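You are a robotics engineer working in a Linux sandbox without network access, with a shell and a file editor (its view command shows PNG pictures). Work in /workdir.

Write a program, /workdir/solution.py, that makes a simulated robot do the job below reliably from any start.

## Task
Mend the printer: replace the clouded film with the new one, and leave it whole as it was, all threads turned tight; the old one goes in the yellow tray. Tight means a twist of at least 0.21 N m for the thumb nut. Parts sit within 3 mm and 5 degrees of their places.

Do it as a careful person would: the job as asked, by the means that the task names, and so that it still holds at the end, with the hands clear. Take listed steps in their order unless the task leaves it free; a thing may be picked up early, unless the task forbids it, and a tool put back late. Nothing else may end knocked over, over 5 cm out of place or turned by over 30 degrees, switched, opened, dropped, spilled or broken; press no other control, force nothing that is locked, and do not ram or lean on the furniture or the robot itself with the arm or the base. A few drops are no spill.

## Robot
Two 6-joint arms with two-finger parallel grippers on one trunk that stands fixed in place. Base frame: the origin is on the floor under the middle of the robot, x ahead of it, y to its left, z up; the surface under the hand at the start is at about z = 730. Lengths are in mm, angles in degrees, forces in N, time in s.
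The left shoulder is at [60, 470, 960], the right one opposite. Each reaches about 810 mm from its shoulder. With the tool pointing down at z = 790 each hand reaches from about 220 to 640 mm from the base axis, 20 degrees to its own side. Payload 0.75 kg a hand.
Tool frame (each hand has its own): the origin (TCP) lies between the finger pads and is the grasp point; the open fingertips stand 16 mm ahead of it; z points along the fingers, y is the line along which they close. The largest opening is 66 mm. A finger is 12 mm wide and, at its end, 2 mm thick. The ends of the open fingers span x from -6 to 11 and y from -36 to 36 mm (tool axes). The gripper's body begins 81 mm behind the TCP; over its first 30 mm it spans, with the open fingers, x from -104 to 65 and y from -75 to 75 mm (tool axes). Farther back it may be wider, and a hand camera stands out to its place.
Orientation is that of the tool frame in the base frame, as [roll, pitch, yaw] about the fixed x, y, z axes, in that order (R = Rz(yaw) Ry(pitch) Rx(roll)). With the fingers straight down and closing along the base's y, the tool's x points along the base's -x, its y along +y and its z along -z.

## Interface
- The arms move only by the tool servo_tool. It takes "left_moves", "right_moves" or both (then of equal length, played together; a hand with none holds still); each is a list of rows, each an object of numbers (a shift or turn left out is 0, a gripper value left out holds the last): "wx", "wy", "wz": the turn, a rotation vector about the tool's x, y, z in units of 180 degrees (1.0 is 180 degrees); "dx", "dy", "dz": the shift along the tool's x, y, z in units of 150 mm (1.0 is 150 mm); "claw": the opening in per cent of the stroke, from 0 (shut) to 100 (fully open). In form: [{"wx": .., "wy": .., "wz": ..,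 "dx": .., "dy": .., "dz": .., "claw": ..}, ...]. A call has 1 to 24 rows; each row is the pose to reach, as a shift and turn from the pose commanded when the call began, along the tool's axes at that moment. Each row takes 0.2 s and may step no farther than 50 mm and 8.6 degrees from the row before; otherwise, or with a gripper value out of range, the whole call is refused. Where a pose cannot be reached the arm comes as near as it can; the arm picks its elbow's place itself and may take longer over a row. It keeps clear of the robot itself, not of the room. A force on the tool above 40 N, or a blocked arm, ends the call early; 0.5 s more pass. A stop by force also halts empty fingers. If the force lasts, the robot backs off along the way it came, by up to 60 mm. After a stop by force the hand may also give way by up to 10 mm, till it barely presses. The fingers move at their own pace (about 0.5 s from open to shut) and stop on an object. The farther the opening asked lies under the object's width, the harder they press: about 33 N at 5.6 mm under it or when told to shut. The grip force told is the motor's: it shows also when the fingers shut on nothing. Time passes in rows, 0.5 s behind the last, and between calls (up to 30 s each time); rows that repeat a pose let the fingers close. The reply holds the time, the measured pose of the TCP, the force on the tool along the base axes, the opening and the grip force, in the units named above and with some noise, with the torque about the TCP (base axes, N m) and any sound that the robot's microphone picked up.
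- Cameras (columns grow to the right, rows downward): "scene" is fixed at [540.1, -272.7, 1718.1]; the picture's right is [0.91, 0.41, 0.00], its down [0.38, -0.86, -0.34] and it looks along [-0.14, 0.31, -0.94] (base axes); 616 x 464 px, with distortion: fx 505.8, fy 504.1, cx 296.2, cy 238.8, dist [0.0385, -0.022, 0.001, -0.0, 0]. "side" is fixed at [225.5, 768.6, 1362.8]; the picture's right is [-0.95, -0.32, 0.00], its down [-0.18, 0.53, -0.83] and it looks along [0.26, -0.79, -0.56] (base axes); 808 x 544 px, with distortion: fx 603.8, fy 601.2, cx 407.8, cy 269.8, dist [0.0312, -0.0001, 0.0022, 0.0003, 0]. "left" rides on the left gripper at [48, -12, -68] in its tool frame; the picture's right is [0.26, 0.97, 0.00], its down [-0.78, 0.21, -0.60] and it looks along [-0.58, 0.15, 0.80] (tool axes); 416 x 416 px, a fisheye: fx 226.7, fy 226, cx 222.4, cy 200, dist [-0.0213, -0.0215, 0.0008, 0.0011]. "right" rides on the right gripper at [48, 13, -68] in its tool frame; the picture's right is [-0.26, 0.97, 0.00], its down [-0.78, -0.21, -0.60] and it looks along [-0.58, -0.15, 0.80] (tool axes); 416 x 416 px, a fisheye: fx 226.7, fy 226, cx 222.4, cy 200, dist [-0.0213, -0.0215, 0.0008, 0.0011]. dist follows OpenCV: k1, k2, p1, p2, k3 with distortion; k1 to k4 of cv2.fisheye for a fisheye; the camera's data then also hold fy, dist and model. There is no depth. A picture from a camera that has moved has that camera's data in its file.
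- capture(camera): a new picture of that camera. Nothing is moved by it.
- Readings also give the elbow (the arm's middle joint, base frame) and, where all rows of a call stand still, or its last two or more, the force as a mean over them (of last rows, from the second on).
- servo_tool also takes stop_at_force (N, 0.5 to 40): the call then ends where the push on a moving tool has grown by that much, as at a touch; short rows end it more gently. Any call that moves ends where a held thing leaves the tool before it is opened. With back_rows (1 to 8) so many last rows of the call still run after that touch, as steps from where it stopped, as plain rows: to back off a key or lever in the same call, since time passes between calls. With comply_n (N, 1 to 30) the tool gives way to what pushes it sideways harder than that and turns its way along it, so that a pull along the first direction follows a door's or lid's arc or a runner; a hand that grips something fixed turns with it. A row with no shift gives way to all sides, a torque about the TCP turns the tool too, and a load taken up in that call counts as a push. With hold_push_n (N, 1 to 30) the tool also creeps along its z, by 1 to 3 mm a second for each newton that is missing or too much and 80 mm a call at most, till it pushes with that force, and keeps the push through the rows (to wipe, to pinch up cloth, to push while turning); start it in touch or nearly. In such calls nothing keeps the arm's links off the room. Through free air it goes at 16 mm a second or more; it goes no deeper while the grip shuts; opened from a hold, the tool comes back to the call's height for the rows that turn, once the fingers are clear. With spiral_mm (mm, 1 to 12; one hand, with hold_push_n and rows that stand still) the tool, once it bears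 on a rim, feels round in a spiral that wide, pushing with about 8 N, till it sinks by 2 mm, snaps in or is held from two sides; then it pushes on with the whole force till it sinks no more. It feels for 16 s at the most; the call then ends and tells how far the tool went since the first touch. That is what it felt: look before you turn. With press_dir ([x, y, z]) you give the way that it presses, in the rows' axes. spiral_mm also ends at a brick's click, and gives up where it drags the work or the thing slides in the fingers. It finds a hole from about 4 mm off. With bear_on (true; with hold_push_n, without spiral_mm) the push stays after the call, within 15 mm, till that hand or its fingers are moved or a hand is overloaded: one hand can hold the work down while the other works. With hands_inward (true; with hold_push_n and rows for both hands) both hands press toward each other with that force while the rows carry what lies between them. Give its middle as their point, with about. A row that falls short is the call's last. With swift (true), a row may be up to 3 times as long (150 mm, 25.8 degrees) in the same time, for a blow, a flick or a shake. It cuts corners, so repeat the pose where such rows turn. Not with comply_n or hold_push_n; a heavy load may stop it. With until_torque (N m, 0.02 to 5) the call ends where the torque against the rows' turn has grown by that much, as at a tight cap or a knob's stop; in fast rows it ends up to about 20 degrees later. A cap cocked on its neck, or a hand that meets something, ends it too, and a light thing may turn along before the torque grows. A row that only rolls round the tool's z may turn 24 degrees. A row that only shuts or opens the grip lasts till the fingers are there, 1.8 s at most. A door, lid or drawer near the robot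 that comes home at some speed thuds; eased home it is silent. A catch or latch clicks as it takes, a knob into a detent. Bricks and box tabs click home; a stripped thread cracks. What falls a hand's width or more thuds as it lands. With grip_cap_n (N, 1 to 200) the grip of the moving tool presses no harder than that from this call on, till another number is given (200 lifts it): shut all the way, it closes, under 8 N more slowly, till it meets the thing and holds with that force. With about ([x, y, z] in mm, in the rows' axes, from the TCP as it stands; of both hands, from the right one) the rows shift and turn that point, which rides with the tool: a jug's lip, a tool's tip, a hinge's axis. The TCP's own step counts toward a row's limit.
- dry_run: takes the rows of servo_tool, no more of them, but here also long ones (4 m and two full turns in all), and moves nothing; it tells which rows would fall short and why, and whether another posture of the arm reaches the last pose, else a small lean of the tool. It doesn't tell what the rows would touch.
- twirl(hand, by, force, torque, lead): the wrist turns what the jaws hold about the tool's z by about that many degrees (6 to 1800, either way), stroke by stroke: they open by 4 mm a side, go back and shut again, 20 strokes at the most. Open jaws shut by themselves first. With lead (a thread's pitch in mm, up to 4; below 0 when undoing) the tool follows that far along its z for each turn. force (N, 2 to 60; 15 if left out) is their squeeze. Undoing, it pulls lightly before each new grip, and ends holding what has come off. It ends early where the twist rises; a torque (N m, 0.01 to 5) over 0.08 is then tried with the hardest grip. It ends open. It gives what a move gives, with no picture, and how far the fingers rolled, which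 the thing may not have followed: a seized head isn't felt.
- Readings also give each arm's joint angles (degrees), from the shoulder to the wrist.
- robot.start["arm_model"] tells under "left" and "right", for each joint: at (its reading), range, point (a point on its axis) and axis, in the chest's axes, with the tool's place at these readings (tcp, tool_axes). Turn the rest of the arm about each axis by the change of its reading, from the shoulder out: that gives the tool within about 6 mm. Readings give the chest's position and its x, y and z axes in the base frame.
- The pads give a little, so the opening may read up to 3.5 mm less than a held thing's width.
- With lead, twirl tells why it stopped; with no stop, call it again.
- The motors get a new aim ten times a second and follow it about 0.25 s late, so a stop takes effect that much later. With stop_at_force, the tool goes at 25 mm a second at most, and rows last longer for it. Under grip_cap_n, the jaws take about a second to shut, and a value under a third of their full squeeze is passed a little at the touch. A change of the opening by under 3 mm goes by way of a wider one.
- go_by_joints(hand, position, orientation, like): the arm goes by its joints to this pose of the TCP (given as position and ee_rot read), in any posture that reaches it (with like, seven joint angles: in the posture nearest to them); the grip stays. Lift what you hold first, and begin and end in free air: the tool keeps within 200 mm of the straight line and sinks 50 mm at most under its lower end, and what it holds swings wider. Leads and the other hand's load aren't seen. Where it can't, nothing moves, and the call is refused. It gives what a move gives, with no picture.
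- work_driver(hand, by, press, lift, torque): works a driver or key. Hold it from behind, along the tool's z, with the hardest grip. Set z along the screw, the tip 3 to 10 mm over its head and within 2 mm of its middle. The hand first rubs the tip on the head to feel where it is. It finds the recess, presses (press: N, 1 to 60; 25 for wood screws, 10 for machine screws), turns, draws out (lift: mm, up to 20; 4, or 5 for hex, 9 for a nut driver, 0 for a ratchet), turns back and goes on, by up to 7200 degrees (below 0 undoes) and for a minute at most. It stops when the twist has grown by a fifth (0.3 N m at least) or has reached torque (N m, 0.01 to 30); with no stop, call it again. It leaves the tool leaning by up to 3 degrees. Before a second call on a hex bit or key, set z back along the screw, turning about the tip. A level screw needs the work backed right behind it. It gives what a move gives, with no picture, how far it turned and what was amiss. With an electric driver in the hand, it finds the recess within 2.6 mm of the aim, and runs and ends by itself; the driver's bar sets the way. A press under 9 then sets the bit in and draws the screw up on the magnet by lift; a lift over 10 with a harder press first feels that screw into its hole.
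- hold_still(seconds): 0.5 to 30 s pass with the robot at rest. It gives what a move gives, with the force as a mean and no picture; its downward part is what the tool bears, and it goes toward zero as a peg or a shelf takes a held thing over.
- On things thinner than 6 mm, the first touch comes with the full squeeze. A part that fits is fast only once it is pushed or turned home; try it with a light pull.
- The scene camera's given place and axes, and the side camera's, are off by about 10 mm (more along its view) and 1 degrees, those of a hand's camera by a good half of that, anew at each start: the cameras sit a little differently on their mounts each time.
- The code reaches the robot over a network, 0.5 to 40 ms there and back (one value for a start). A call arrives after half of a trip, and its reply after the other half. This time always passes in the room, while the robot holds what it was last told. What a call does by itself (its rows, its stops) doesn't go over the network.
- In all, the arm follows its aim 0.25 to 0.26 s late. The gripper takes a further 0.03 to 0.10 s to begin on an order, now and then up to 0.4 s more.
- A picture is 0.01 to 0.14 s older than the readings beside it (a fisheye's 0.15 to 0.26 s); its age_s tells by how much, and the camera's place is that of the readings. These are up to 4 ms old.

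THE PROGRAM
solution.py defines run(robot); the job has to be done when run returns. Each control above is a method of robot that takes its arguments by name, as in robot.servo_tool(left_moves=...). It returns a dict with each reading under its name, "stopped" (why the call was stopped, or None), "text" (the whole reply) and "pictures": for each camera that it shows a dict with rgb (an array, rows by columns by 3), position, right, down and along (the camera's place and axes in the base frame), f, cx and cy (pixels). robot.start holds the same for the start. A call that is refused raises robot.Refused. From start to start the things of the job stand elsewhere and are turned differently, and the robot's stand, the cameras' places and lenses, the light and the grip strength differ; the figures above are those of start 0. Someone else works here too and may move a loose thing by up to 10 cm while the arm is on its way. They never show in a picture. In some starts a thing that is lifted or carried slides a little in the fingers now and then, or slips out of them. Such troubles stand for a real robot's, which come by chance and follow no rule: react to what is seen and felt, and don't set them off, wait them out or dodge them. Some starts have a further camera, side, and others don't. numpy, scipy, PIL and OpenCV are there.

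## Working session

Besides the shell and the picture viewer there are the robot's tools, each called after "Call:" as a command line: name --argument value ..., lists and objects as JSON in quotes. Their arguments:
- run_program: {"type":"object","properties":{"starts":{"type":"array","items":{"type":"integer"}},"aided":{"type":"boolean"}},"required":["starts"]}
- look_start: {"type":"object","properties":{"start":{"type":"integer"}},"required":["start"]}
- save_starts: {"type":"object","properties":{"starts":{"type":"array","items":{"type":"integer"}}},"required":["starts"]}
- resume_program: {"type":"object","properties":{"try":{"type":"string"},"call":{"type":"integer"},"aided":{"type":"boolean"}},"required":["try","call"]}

Start 0 reads:
time: 0.0
left_position: [332.8, 121.9, 991.4]
left_ee_rot: [179.4, -0.4, -180.0]
left_contact_force: [-0.2, 0.5, -0.8]
left_torque: [-0.05, -0.04, 0.0]
left_gripper_width: 66.0
left_grip_force: 0.0
left_joint angles: [51.9, 17.5, 0.0, 79.6, 0.0, 83.6, 51.8]
left_elbow: [149.9, 353.9, 1227.9]
right_position: [263.8, -119.9, 1077.2]
right_ee_rot: [-179.5, -0.3, -179.9]
right_contact_force: [1.6, 0.1, 0.6]
right_torque: [-0.03, 0.03, -0.02]
right_gripper_width: 66.0
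right_grip_force: 0.2
right_joint angles: [59.8, 9.6, 0.0, 74.5, 0.0, 96.5, 59.6]
right_elbow: [115.0, -375.9, 1245.9]
chest position: [-0.0, -0.1, 959.9]
chest axes: [[1.0, 0.0004, 0.0], [-0.0004, 1.0, 0.0], [0.0, 0.0, 1.0]]
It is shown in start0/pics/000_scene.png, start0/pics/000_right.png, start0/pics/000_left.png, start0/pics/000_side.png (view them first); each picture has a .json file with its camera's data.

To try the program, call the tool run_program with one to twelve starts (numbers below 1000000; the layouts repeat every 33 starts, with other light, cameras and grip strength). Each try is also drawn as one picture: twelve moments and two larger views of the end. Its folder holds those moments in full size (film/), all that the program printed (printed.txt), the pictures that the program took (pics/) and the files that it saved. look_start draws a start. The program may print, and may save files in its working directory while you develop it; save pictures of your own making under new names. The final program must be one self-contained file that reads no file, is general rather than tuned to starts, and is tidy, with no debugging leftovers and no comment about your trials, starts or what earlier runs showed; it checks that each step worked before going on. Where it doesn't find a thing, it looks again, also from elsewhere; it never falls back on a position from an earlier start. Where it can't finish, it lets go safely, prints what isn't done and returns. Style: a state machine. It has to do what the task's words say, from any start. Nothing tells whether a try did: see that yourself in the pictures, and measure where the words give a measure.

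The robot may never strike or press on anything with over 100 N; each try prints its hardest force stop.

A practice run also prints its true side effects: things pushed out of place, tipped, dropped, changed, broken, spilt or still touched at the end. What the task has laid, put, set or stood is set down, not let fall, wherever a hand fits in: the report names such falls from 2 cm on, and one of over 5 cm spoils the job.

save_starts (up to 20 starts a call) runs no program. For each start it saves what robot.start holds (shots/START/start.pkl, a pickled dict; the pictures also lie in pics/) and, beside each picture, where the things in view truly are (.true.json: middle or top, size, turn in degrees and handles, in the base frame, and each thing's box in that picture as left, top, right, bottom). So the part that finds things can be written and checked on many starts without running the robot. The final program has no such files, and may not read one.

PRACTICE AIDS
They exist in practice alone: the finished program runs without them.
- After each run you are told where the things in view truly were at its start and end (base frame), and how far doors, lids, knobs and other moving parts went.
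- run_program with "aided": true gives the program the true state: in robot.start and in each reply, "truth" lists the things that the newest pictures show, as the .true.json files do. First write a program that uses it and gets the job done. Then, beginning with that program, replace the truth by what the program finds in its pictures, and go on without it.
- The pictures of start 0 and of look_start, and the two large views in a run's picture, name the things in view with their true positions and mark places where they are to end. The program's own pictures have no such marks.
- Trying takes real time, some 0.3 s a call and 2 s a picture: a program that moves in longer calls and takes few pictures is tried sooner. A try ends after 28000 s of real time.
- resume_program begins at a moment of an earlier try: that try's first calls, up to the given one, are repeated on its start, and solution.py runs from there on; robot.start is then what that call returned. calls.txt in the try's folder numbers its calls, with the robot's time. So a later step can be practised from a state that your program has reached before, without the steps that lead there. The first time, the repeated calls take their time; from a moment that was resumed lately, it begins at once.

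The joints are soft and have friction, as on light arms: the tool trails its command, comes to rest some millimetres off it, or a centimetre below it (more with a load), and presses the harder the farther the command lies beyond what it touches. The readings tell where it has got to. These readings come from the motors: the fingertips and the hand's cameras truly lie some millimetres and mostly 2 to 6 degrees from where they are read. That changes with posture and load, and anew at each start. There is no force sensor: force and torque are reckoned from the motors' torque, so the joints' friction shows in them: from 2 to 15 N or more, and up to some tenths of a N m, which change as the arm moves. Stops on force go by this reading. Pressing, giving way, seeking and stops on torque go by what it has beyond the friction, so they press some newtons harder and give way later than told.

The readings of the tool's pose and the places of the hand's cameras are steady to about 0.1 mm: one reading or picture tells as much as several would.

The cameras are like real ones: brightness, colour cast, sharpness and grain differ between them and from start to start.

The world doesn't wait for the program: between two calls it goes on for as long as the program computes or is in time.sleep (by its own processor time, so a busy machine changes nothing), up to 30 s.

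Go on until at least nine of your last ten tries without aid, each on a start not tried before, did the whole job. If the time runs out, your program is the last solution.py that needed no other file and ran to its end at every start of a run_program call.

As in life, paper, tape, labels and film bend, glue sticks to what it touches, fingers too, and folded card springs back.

```bash
cd /workdir; ls -laR . | head -50; cat start0/pics/*.json; nproc; free -g; python3 -V; pip list 2>/dev/null
```

```text
.:
total 16
drwxr-xr-x  4 agent agent 4096 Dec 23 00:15 .
drwxr-xr-x 22 root  root  4096 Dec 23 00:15 ..
drwxr-xr-x  2 agent agent 4096 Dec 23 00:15 pics
drwxr-xr-x  3 agent agent 4096 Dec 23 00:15 start0

./pics:
total 8
drwxr-xr-x 2 agent agent 4096 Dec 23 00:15 .
drwxr-xr-x 4 agent agent 4096 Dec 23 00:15 ..

./start0:
total 12
drwxr-xr-x 3 agent agent 4096 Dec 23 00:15 .
drwxr-xr-x 4 agent agent 4096 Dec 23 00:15 ..
drwxr-xr-x 2 agent agent 4096 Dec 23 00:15 pics

./start0/pics:
total 1440
drwxr-xr-x 2 agent agent   4096 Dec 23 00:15 .
drwxr-xr-x 3 agent agent   4096 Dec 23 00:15 ..
-rw-r--r-- 1 agent agent    273 Jan  1  1970 000_left.json
-rw-r--r-- 1 agent agent 249307 Jan  1  1970 000_left.png
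-rw-r--r-- 1 agent agent    275 Jan  1  1970 000_right.json
-rw-r--r-- 1 agent agent 207852 Jan  1  1970 000_right.png
-rw-r--r-- 1 agent agent    269 Jan  1  1970 000_scene.json
-rw-r--r-- 1 agent agent 376396 Jan  1  1970 000_scene.png
-rw-r--r-- 1 agent agent    275 Jan  1  1970 000_side.json
-rw-r--r-- 1 agent agent 612003 Jan  1  1970 000_side.png
{"position": [285.2, 108.9, 1060.2], "right": [-0.2557, 0.9667, 0.0091], "down": [0.7801, 0.2007, 0.5927], "along": [0.5711, 0.1587, -0.8054], "f": 226.7, "cx": 222.4, "cy": 200.0, "fy": 226.0, "dist": [-0.0213, -0.0215, 0.0008, 0.0011], "model": "fisheye", "age_s": 0.211}{"position": [215.6, -107.2, 1145.8], "right": [0.2536, 0.9672, -0.0121], "down": [0.779, -0.1968, 0.5953], "along": [0.5734, -0.1603, -0.8035], "f": 226.7, "cx": 222.4, "cy": 200.0, "fy": 226.0, "dist": [-0.0213, -0.0215, 0.0008, 0.0011], "model": "fisheye", "age_s": 0.233}{"position": [540.1, -272.7, 1718.1], "right": [0.9126, 0.4088, 0.0], "down": [0.3849, -0.8592, -0.337], "along": [-0.1378, 0.3076, -0.9415], "f": 505.8, "cx": 296.2, "cy": 238.8, "fy": 504.1, "dist": [0.0385, -0.022, 0.001, -0.0, 0], "model": "radial", "age_s": 0.099}{"position": [225.5, 768.6, 1362.8], "right": [-0.9486, -0.3164, 0.0], "down": [-0.1757, 0.5268, -0.8317], "along": [0.2631, -0.7889, -0.5553], "f": 603.8, "cx": 407.8, "cy": 269.8, "fy": 601.2, "dist": [0.0312, -0.0001, 0.0022, 0.0003, 0], "model": "radial", "age_s": 0.102}2
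               total        used        free      shared  buff/cache   available
Mem:               3           0           3           0           0           3
Swap:              0           0           0
Python 3.13.15
```

View /workdir/start0/pics/000_scene.png

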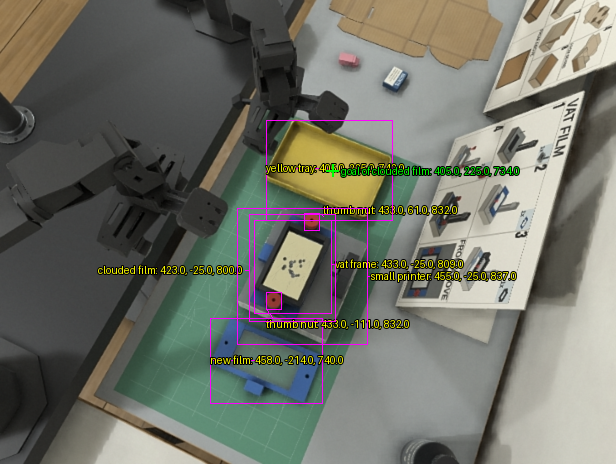

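View /workdir/start0/pics/000_side.png

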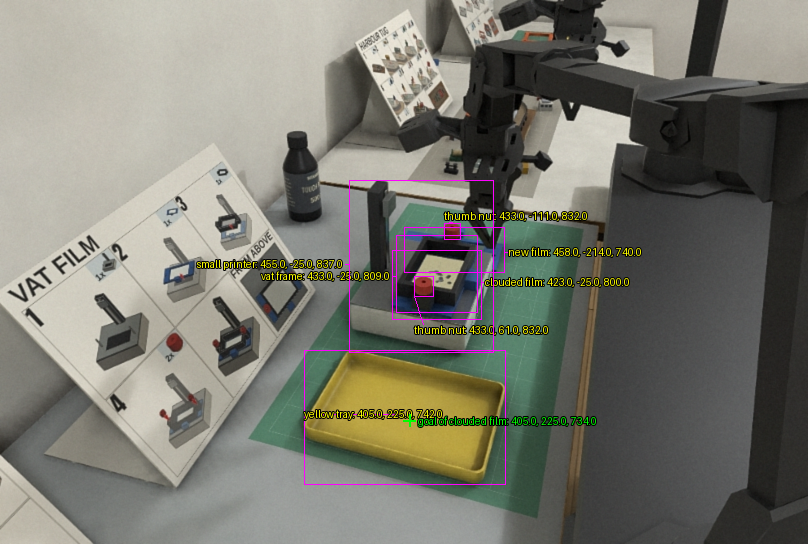

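View /workdir/start0/pics/000_left.png

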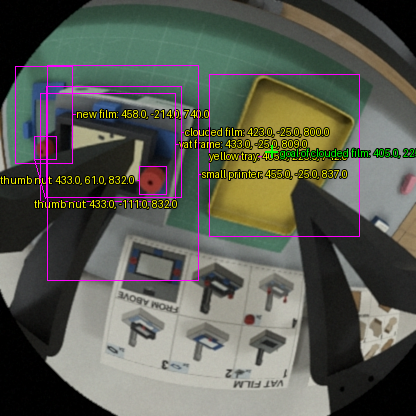

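View /workdir/start0/pics/000_right.png

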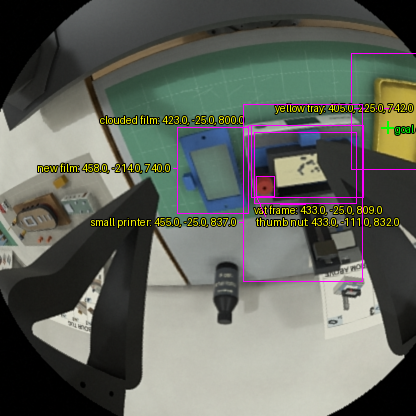

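Call:
save_starts --starts '[0,1,2,3,4,5,6,7,8,9,10,11,12,13,14,15,16,17,18,19]'

```text
shots/0: start.pkl, pics/000_scene.true.json, pics/000_right.true.json, pics/000_left.true.json, pics/000_side.true.json
shots/1: start.pkl, pics/000_scene.true.json, pics/000_right.true.json, pics/000_left.true.json, pics/000_side.true.json
shots/2: start.pkl, pics/000_scene.true.json, pics/000_right.true.json, pics/000_left.true.json, pics/000_side.true.json
shots/3: start.pkl, pics/000_scene.true.json, pics/000_right.true.json, pics/000_left.true.json, pics/000_side.true.json
shots/4: start.pkl, pics/000_scene.true.json, pics/000_right.true.json, pics/000_left.true.json, pics/000_side.true.json
shots/5: start.pkl, pics/000_scene.true.json, pics/000_right.true.json, pics/000_left.true.json, pics/000_side.true.json
shots/6: start.pkl, pics/000_scene.true.json, pics/000_right.true.json, pics/000_left.true.json, pics/000_side.true.json
shots/7: start.pkl, pics/000_scene.true.json, pics/000_right.true.json, pics/000_left.true.json, pics/000_side.true.json
shots/8: start.pkl, pics/000_scene.true.json, pics/000_right.true.json, pics/000_left.true.json, pics/000_side.true.json
shots/9: start.pkl, pics/000_scene.true.json, pics/000_right.true.json, pics/000_left.true.json, pics/000_side.true.json
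shots/10: start.pkl, pics/000_scene.true.json, pics/000_right.true.json, pics/000_left.true.json, pics/000_side.true.json
shots/11: start.pkl, pics/000_scene.true.json, pics/000_right.true.json, pics/000_left.true.json, pics/000_side.true.json
shots/12: start.pkl, pics/000_scene.true.json, pics/000_right.true.json, pics/000_left.true.json, pics/000_side.true.json
shots/13: start.pkl, pics/000_scene.true.json, pics/000_right.true.json, pics/000_left.true.json, pics/000_side.true.json
shots/14: start.pkl, pics/000_scene.true.json, pics/000_right.true.json, pics/000_left.true.json, pics/000_side.true.json
shots/15: start.pkl, pics/000_scene.true.json, pics/000_right.true.json, pics/000_left.true.json, pics/000_side.true.json
shots/16: start.pkl, pics/000_scene.true.json, pics/000_right.true.json, pics/000_left.true.json, pics/000_side.true.json
shots/17: start.pkl, pics/000_scene.true.json, pics/000_right.true.json, pics/000_left.true.json, pics/000_side.true.json
shots/18: start.pkl, pics/000_scene.true.json, pics/000_right.true.json, pics/000_left.true.json, pics/000_side.true.json
shots/19: start.pkl, pics/000_scene.true.json, pics/000_right.true.json, pics/000_left.true.json, pics/000_side.true.json
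```

Call:
save_starts --starts '[20,21,22,23,24,25,26,27,28,29,30,31,32]'

```text
shots/20: start.pkl, pics/000_scene.true.json, pics/000_right.true.json, pics/000_left.true.json, pics/000_side.true.json
shots/21: start.pkl, pics/000_scene.true.json, pics/000_right.true.json, pics/000_left.true.json, pics/000_side.true.json
shots/22: start.pkl, pics/000_scene.true.json, pics/000_right.true.json, pics/000_left.true.json, pics/000_side.true.json
shots/23: start.pkl, pics/000_scene.true.json, pics/000_right.true.json, pics/000_left.true.json, pics/000_side.true.json
shots/24: start.pkl, pics/000_scene.true.json, pics/000_right.true.json, pics/000_left.true.json, pics/000_side.true.json
shots/25: start.pkl, pics/000_scene.true.json, pics/000_right.true.json, pics/000_left.true.json, pics/000_side.true.json
shots/26: start.pkl, pics/000_scene.true.json, pics/000_right.true.json, pics/000_left.true.json, pics/000_side.true.json
shots/27: start.pkl, pics/000_scene.true.json, pics/000_right.true.json, pics/000_left.true.json, pics/000_side.true.json
shots/28: start.pkl, pics/000_scene.true.json, pics/000_right.true.json, pics/000_left.true.json, pics/000_side.true.json
shots/29: start.pkl, pics/000_scene.true.json, pics/000_right.true.json, pics/000_left.true.json, pics/000_side.true.json
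shots/30: start.pkl, pics/000_scene.true.json, pics/000_right.true.json, pics/000_left.true.json, pics/000_side.true.json
shots/31: start.pkl, pics/000_scene.true.json, pics/000_right.true.json, pics/000_left.true.json, pics/000_side.true.json
shots/32: start.pkl, pics/000_scene.true.json, pics/000_right.true.json, pics/000_left.true.json, pics/000_side.true.json
```

```bash
cd /workdir; ls -la shots/0 shots/0/pics; cat shots/0/pics/000_scene.true.json; echo; python3 -c "
import pickle,pprint
d=pickle.load(open('shots/0/start.pkl','rb'))
for k,v in d.items():
    if k=='pictures':
        for c,p in v.items():
            print(c,{a:(b if a!='rgb' else b.shape) for a,b in p.items()})
    else: print(k, repr(v))
"; python3 -c "import cv2,scipy,numpy;print(cv2.__version__,scipy.__version__,numpy.__version__)"; python3 -c "import matplotlib"
```

```text
shots/0:
total 3160
drwxr-xr-x  3 agent agent    4096 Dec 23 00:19 .
drwxr-xr-x 35 agent agent    4096 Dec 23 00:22 ..
drwxr-xr-x  2 agent agent    4096 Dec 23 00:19 pics
-rw-r--r--  1 agent agent 3219915 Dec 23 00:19 start.pkl

shots/0/pics:
total 1476
drwxr-xr-x 2 agent agent   4096 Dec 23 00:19 .
drwxr-xr-x 3 agent agent   4096 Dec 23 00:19 ..
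-rw-r--r-- 1 agent agent    273 Jan  1  1970 000_left.json
-rw-r--r-- 1 agent agent 249075 Jan  1  1970 000_left.png
-rw-r--r-- 1 agent agent   1301 Jan  1  1970 000_left.true.json
-rw-r--r-- 1 agent agent    275 Jan  1  1970 000_right.json
-rw-r--r-- 1 agent agent 207431 Jan  1  1970 000_right.png
-rw-r--r-- 1 agent agent   1283 Jan  1  1970 000_right.true.json
-rw-r--r-- 1 agent agent    269 Jan  1  1970 000_scene.json
-rw-r--r-- 1 agent agent 378968 Jan  1  1970 000_scene.png
-rw-r--r-- 1 agent agent   1313 Jan  1  1970 000_scene.true.json
-rw-r--r-- 1 agent agent    275 Jan  1  1970 000_side.json
-rw-r--r-- 1 agent agent 628590 Jan  1  1970 000_side.png
-rw-r--r-- 1 agent agent   1313 Jan  1  1970 000_side.true.json
{"time_s": 0.0, "things": [{"name": "new film", "centre": [458.0, -214.0, 740.0], "size": [196.0, 116.0, 20.0], "yaw": 2.0, "tilt": 0, "foot_top_z": [730.0, 750.0], "box": [210, 318, 322, 403]}, {"name": "vat frame", "centre": [433.0, -25.0, 809.0], "size": [196.0, 94.0, 26.0], "yaw": -90.0, "tilt": 0, "foot_top_z": [796.0, 822.0], "box": [254, 220, 331, 313]}, {"name": "thumb nut", "centre": [433.0, 61.0, 832.0], "size": [28.0, 28.0, 20.0], "yaw": -90.0, "tilt": 0, "foot_top_z": [822.0, 842.0], "box": [304, 213, 319, 230]}, {"name": "thumb nut", "centre": [433.0, -111.0, 832.0], "size": [28.0, 28.0, 20.0], "yaw": -90.0, "tilt": 0, "foot_top_z": [822.0, 842.0], "box": [266, 292, 281, 309]}, {"name": "clouded film", "centre": [423.0, -25.0, 800.0], "size": [196.0, 116.0, 20.0], "yaw": -90.0, "tilt": 0, "foot_top_z": [790.0, 810.0], "box": [249, 214, 335, 321]}, {"name": "yellow tray", "top": [405.0, 225.0, 734.0], "size": [148.0, 228.0], "yaw": -90.0}, {"name": "yellow tray", "centre": [405.0, 225.0, 742.0], "size": [160.0, 240.0, 25.0], "yaw": -90.0, "tilt":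 0, "foot_top_z": [730.0, 755.0], "box": [266, 120, 392, 220]}, {"name": "small printer", "centre": [455.0, -25.0, 837.0], "size": [214.0, 190.0, 215.0], "yaw": -90.0, "tilt": 0, "foot_top_z": [730.0, 945.0], "box": [237, 208, 367, 344]}]}
stopped None
text 'time: 0.0\nleft_position: [332.8, 121.9, 991.4]\nleft_ee_rot: [179.4, -0.4, -180.0]\nleft_contact_force: [-0.2, 0.5, -0.8]\nleft_torque: [-0.05, -0.04, 0.0]\nleft_gripper_width: 66.0\nleft_grip_force: 0.0\nleft_joint angles: [51.9, 17.5, 0.0, 79.6, 0.0, 83.6, 51.8]\nleft_elbow: [149.9, 353.9, 1227.9]\nright_position: [263.8, -119.9, 1077.2]\nright_ee_rot: [-179.5, -0.3, -179.9]\nright_contact_force: [1.6, 0.1, 0.6]\nright_torque: [-0.03, 0.03, -0.02]\nright_gripper_width: 66.0\nright_grip_force: 0.2\nright_joint angles: [59.8, 9.6, 0.0, 74.5, 0.0, 96.5, 59.6]\nright_elbow: [115.0, -375.9, 1245.9]\nchest position: [-0.0, -0.1, 959.9]\nchest axes: [[1.0, 0.0004, 0.0], [-0.0004, 1.0, 0.0], [0.0, 0.0, 1.0]]'
time 0.0
left_position [332.8, 121.9, 991.4]
left_ee_rot [179.4, -0.4, -180.0]
left_contact_force [-0.2, 0.5, -0.8]
left_torque [-0.05, -0.04, 0.0]
left_gripper_width 66.0
left_grip_force 0.0
left_joint angles [51.9, 17.5, 0.0, 79.6, 0.0, 83.6, 51.8]
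left_elbow [149.9, 353.9, 1227.9]
right_position [263.8, -119.9, 1077.2]
right_ee_rot [-179.5, -0.3, -179.9]
right_contact_force [1.6, 0.1, 0.6]
right_torque [-0.03, 0.03, -0.02]
right_gripper_width 66.0
right_grip_force 0.2
right_joint angles [59.8, 9.6, 0.0, 74.5, 0.0, 96.5, 59.6]
right_elbow [115.0, -375.9, 1245.9]
chest position [-0.0, -0.1, 959.9]
chest axes [[1.0, 0.0004, 0.0], [-0.0004, 1.0, 0.0], [0.0, 0.0, 1.0]]
scene {'position': array([ 540.1, -272.7, 1718.1]), 'right': array([0.9126, 0.4088, 0.    ]), 'down': array([ 0.3849, -0.8592, -0.337 ]), 'along': array([-0.1378,  0.3076, -0.9415]), 'f': 505.8, 'cx': 296.2, 'cy': 238.8, 'fy': 504.1, 'dist': array([ 0.0385, -0.022 ,  0.001 , -0.    ,  0.    ]), 'model': 'radial', 'age_s': 0.099, 'rgb': (464, 616, 3)}
right {'position': array([ 215.6, -107.2, 1145.8]), 'right': array([ 0.2536,  0.9672, -0.0121]), 'down': array([ 0.779 , -0.1968,  0.5953]), 'along': array([ 0.5734, -0.1603, -0.8035]), 'f': 226.7, 'cx': 222.4, 'cy': 200.0, 'fy': 226.0, 'dist': array([-0.0213, -0.0215,  0.0008,  0.0011]), 'model': 'fisheye', 'age_s': 0.233, 'rgb': (416, 416, 3)}
left {'position': array([ 285.2,  108.9, 1060.2]), 'right': array([-0.2557,  0.9667,  0.0091]), 'down': array([0.7801, 0.2007, 0.5927]), 'along': array([ 0.5711,  0.1587, -0.8054]), 'f': 226.7, 'cx': 222.4, 'cy': 200.0, 'fy': 226.0, 'dist': array([-0.0213, -0.0215,  0.0008,  0.0011]), 'model': 'fisheye', 'age_s': 0.211, 'rgb': (416, 416, 3)}
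side {'position': array([ 225.5,  768.6, 1362.8]), 'right': array([-0.9486, -0.3164,  0.    ]), 'down': array([-0.1757,  0.5268, -0.8317]), 'along': array([ 0.2631, -0.7889, -0.5553]), 'f': 603.8, 'cx': 407.8, 'cy': 269.8, 'fy': 601.2, 'dist': array([ 0.0312, -0.0001,  0.0022,  0.0003,  0.    ]), 'model': 'radial', 'age_s': 0.102, 'rgb': (544, 808, 3)}
arm_model {'left': {'at': [51.95, 17.49, 0.0, 79.6, 0.0, 83.64, 51.83], 'range': [[-175.0, 175.0], [-104.0, 70.0], [0.0, 0.0], [2.0, 178.0], [-175.0, 175.0], [-105.0, 126.0], [-175.0, 175.0]], 'point': [[60.0, 470.0, -48.0], [60.0, 470.0, 0.0], [60.0, 470.0, 0.0], [150.6, 354.3, 268.2], [272.9, 198.0, 243.5], [334.1, 119.9, 231.2], [333.3, 120.9, 126.5]], 'axis': [[0.0, 0.0, -1.0], [0.7874, 0.6164, 0.0], [0.0, 0.0, 0.0], [0.7874, 0.6164, 0.0], [-0.6117, 0.7814, 0.1234], [0.7874, 0.6164, 0.0], [0.0078, -0.01, 0.9999]], 'slides': [False, False, False, False, False, False, False], 'tcp': [332.6, 121.9, 31.5], 'tool_axes': [[-1.0, 0.0012, 0.007], [0.0013, 1.0, 0.01], [-0.007, 0.01, -0.9999]]}, 'right': {'at': [59.78, 9.58, 0.0, 74.5, 0.01, 96.53, 59.64], 'range': [[-175.0, 175.0], [-104.0, 70.0], [0.0, 0.0], [2.0, 178.0], [-175.0, 175.0], [-105.0, 126.0], [-175.0, 175.0]], 'point': [[60.0, -470.0, -48.1], [60.0, -470.0, 0.0], [60.0, -470.0, 0.0], [114.7, -376.1, 285.9], [214.8, -204.2, 306.5], [264.9, -118.3, 316.8], [264.3, -119.2, 212.1]], 'axis': [[0.0, 0.0, 1.0], [-0.8641, 0.5033, 0.0], [0.0, 0.0, 0.0], [-0.8641, 0.5033, 0.0], [0.5007, 0.8595, 0.1031], [-0.8641, 0.5033, 0.0002], [-0.0055, -0.0091, -0.9999]], 'slides': [False, False, False, False, False, False, False], 'tcp': [263.9, -120.1, 117.1], 'tool_axes': [[-1.0, -0.0016, 0.0047], [-0.0016, 1.0, -0.0091], [-0.0047, -0.0091, -0.9999]]}}
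4.12.0 1.16.1 2.3.5Traceback (most recent call last):
  File "<string>", line 1, in <module>
    import matplotlib
ModuleNotFoundError: No module named 'matplotlib'
```

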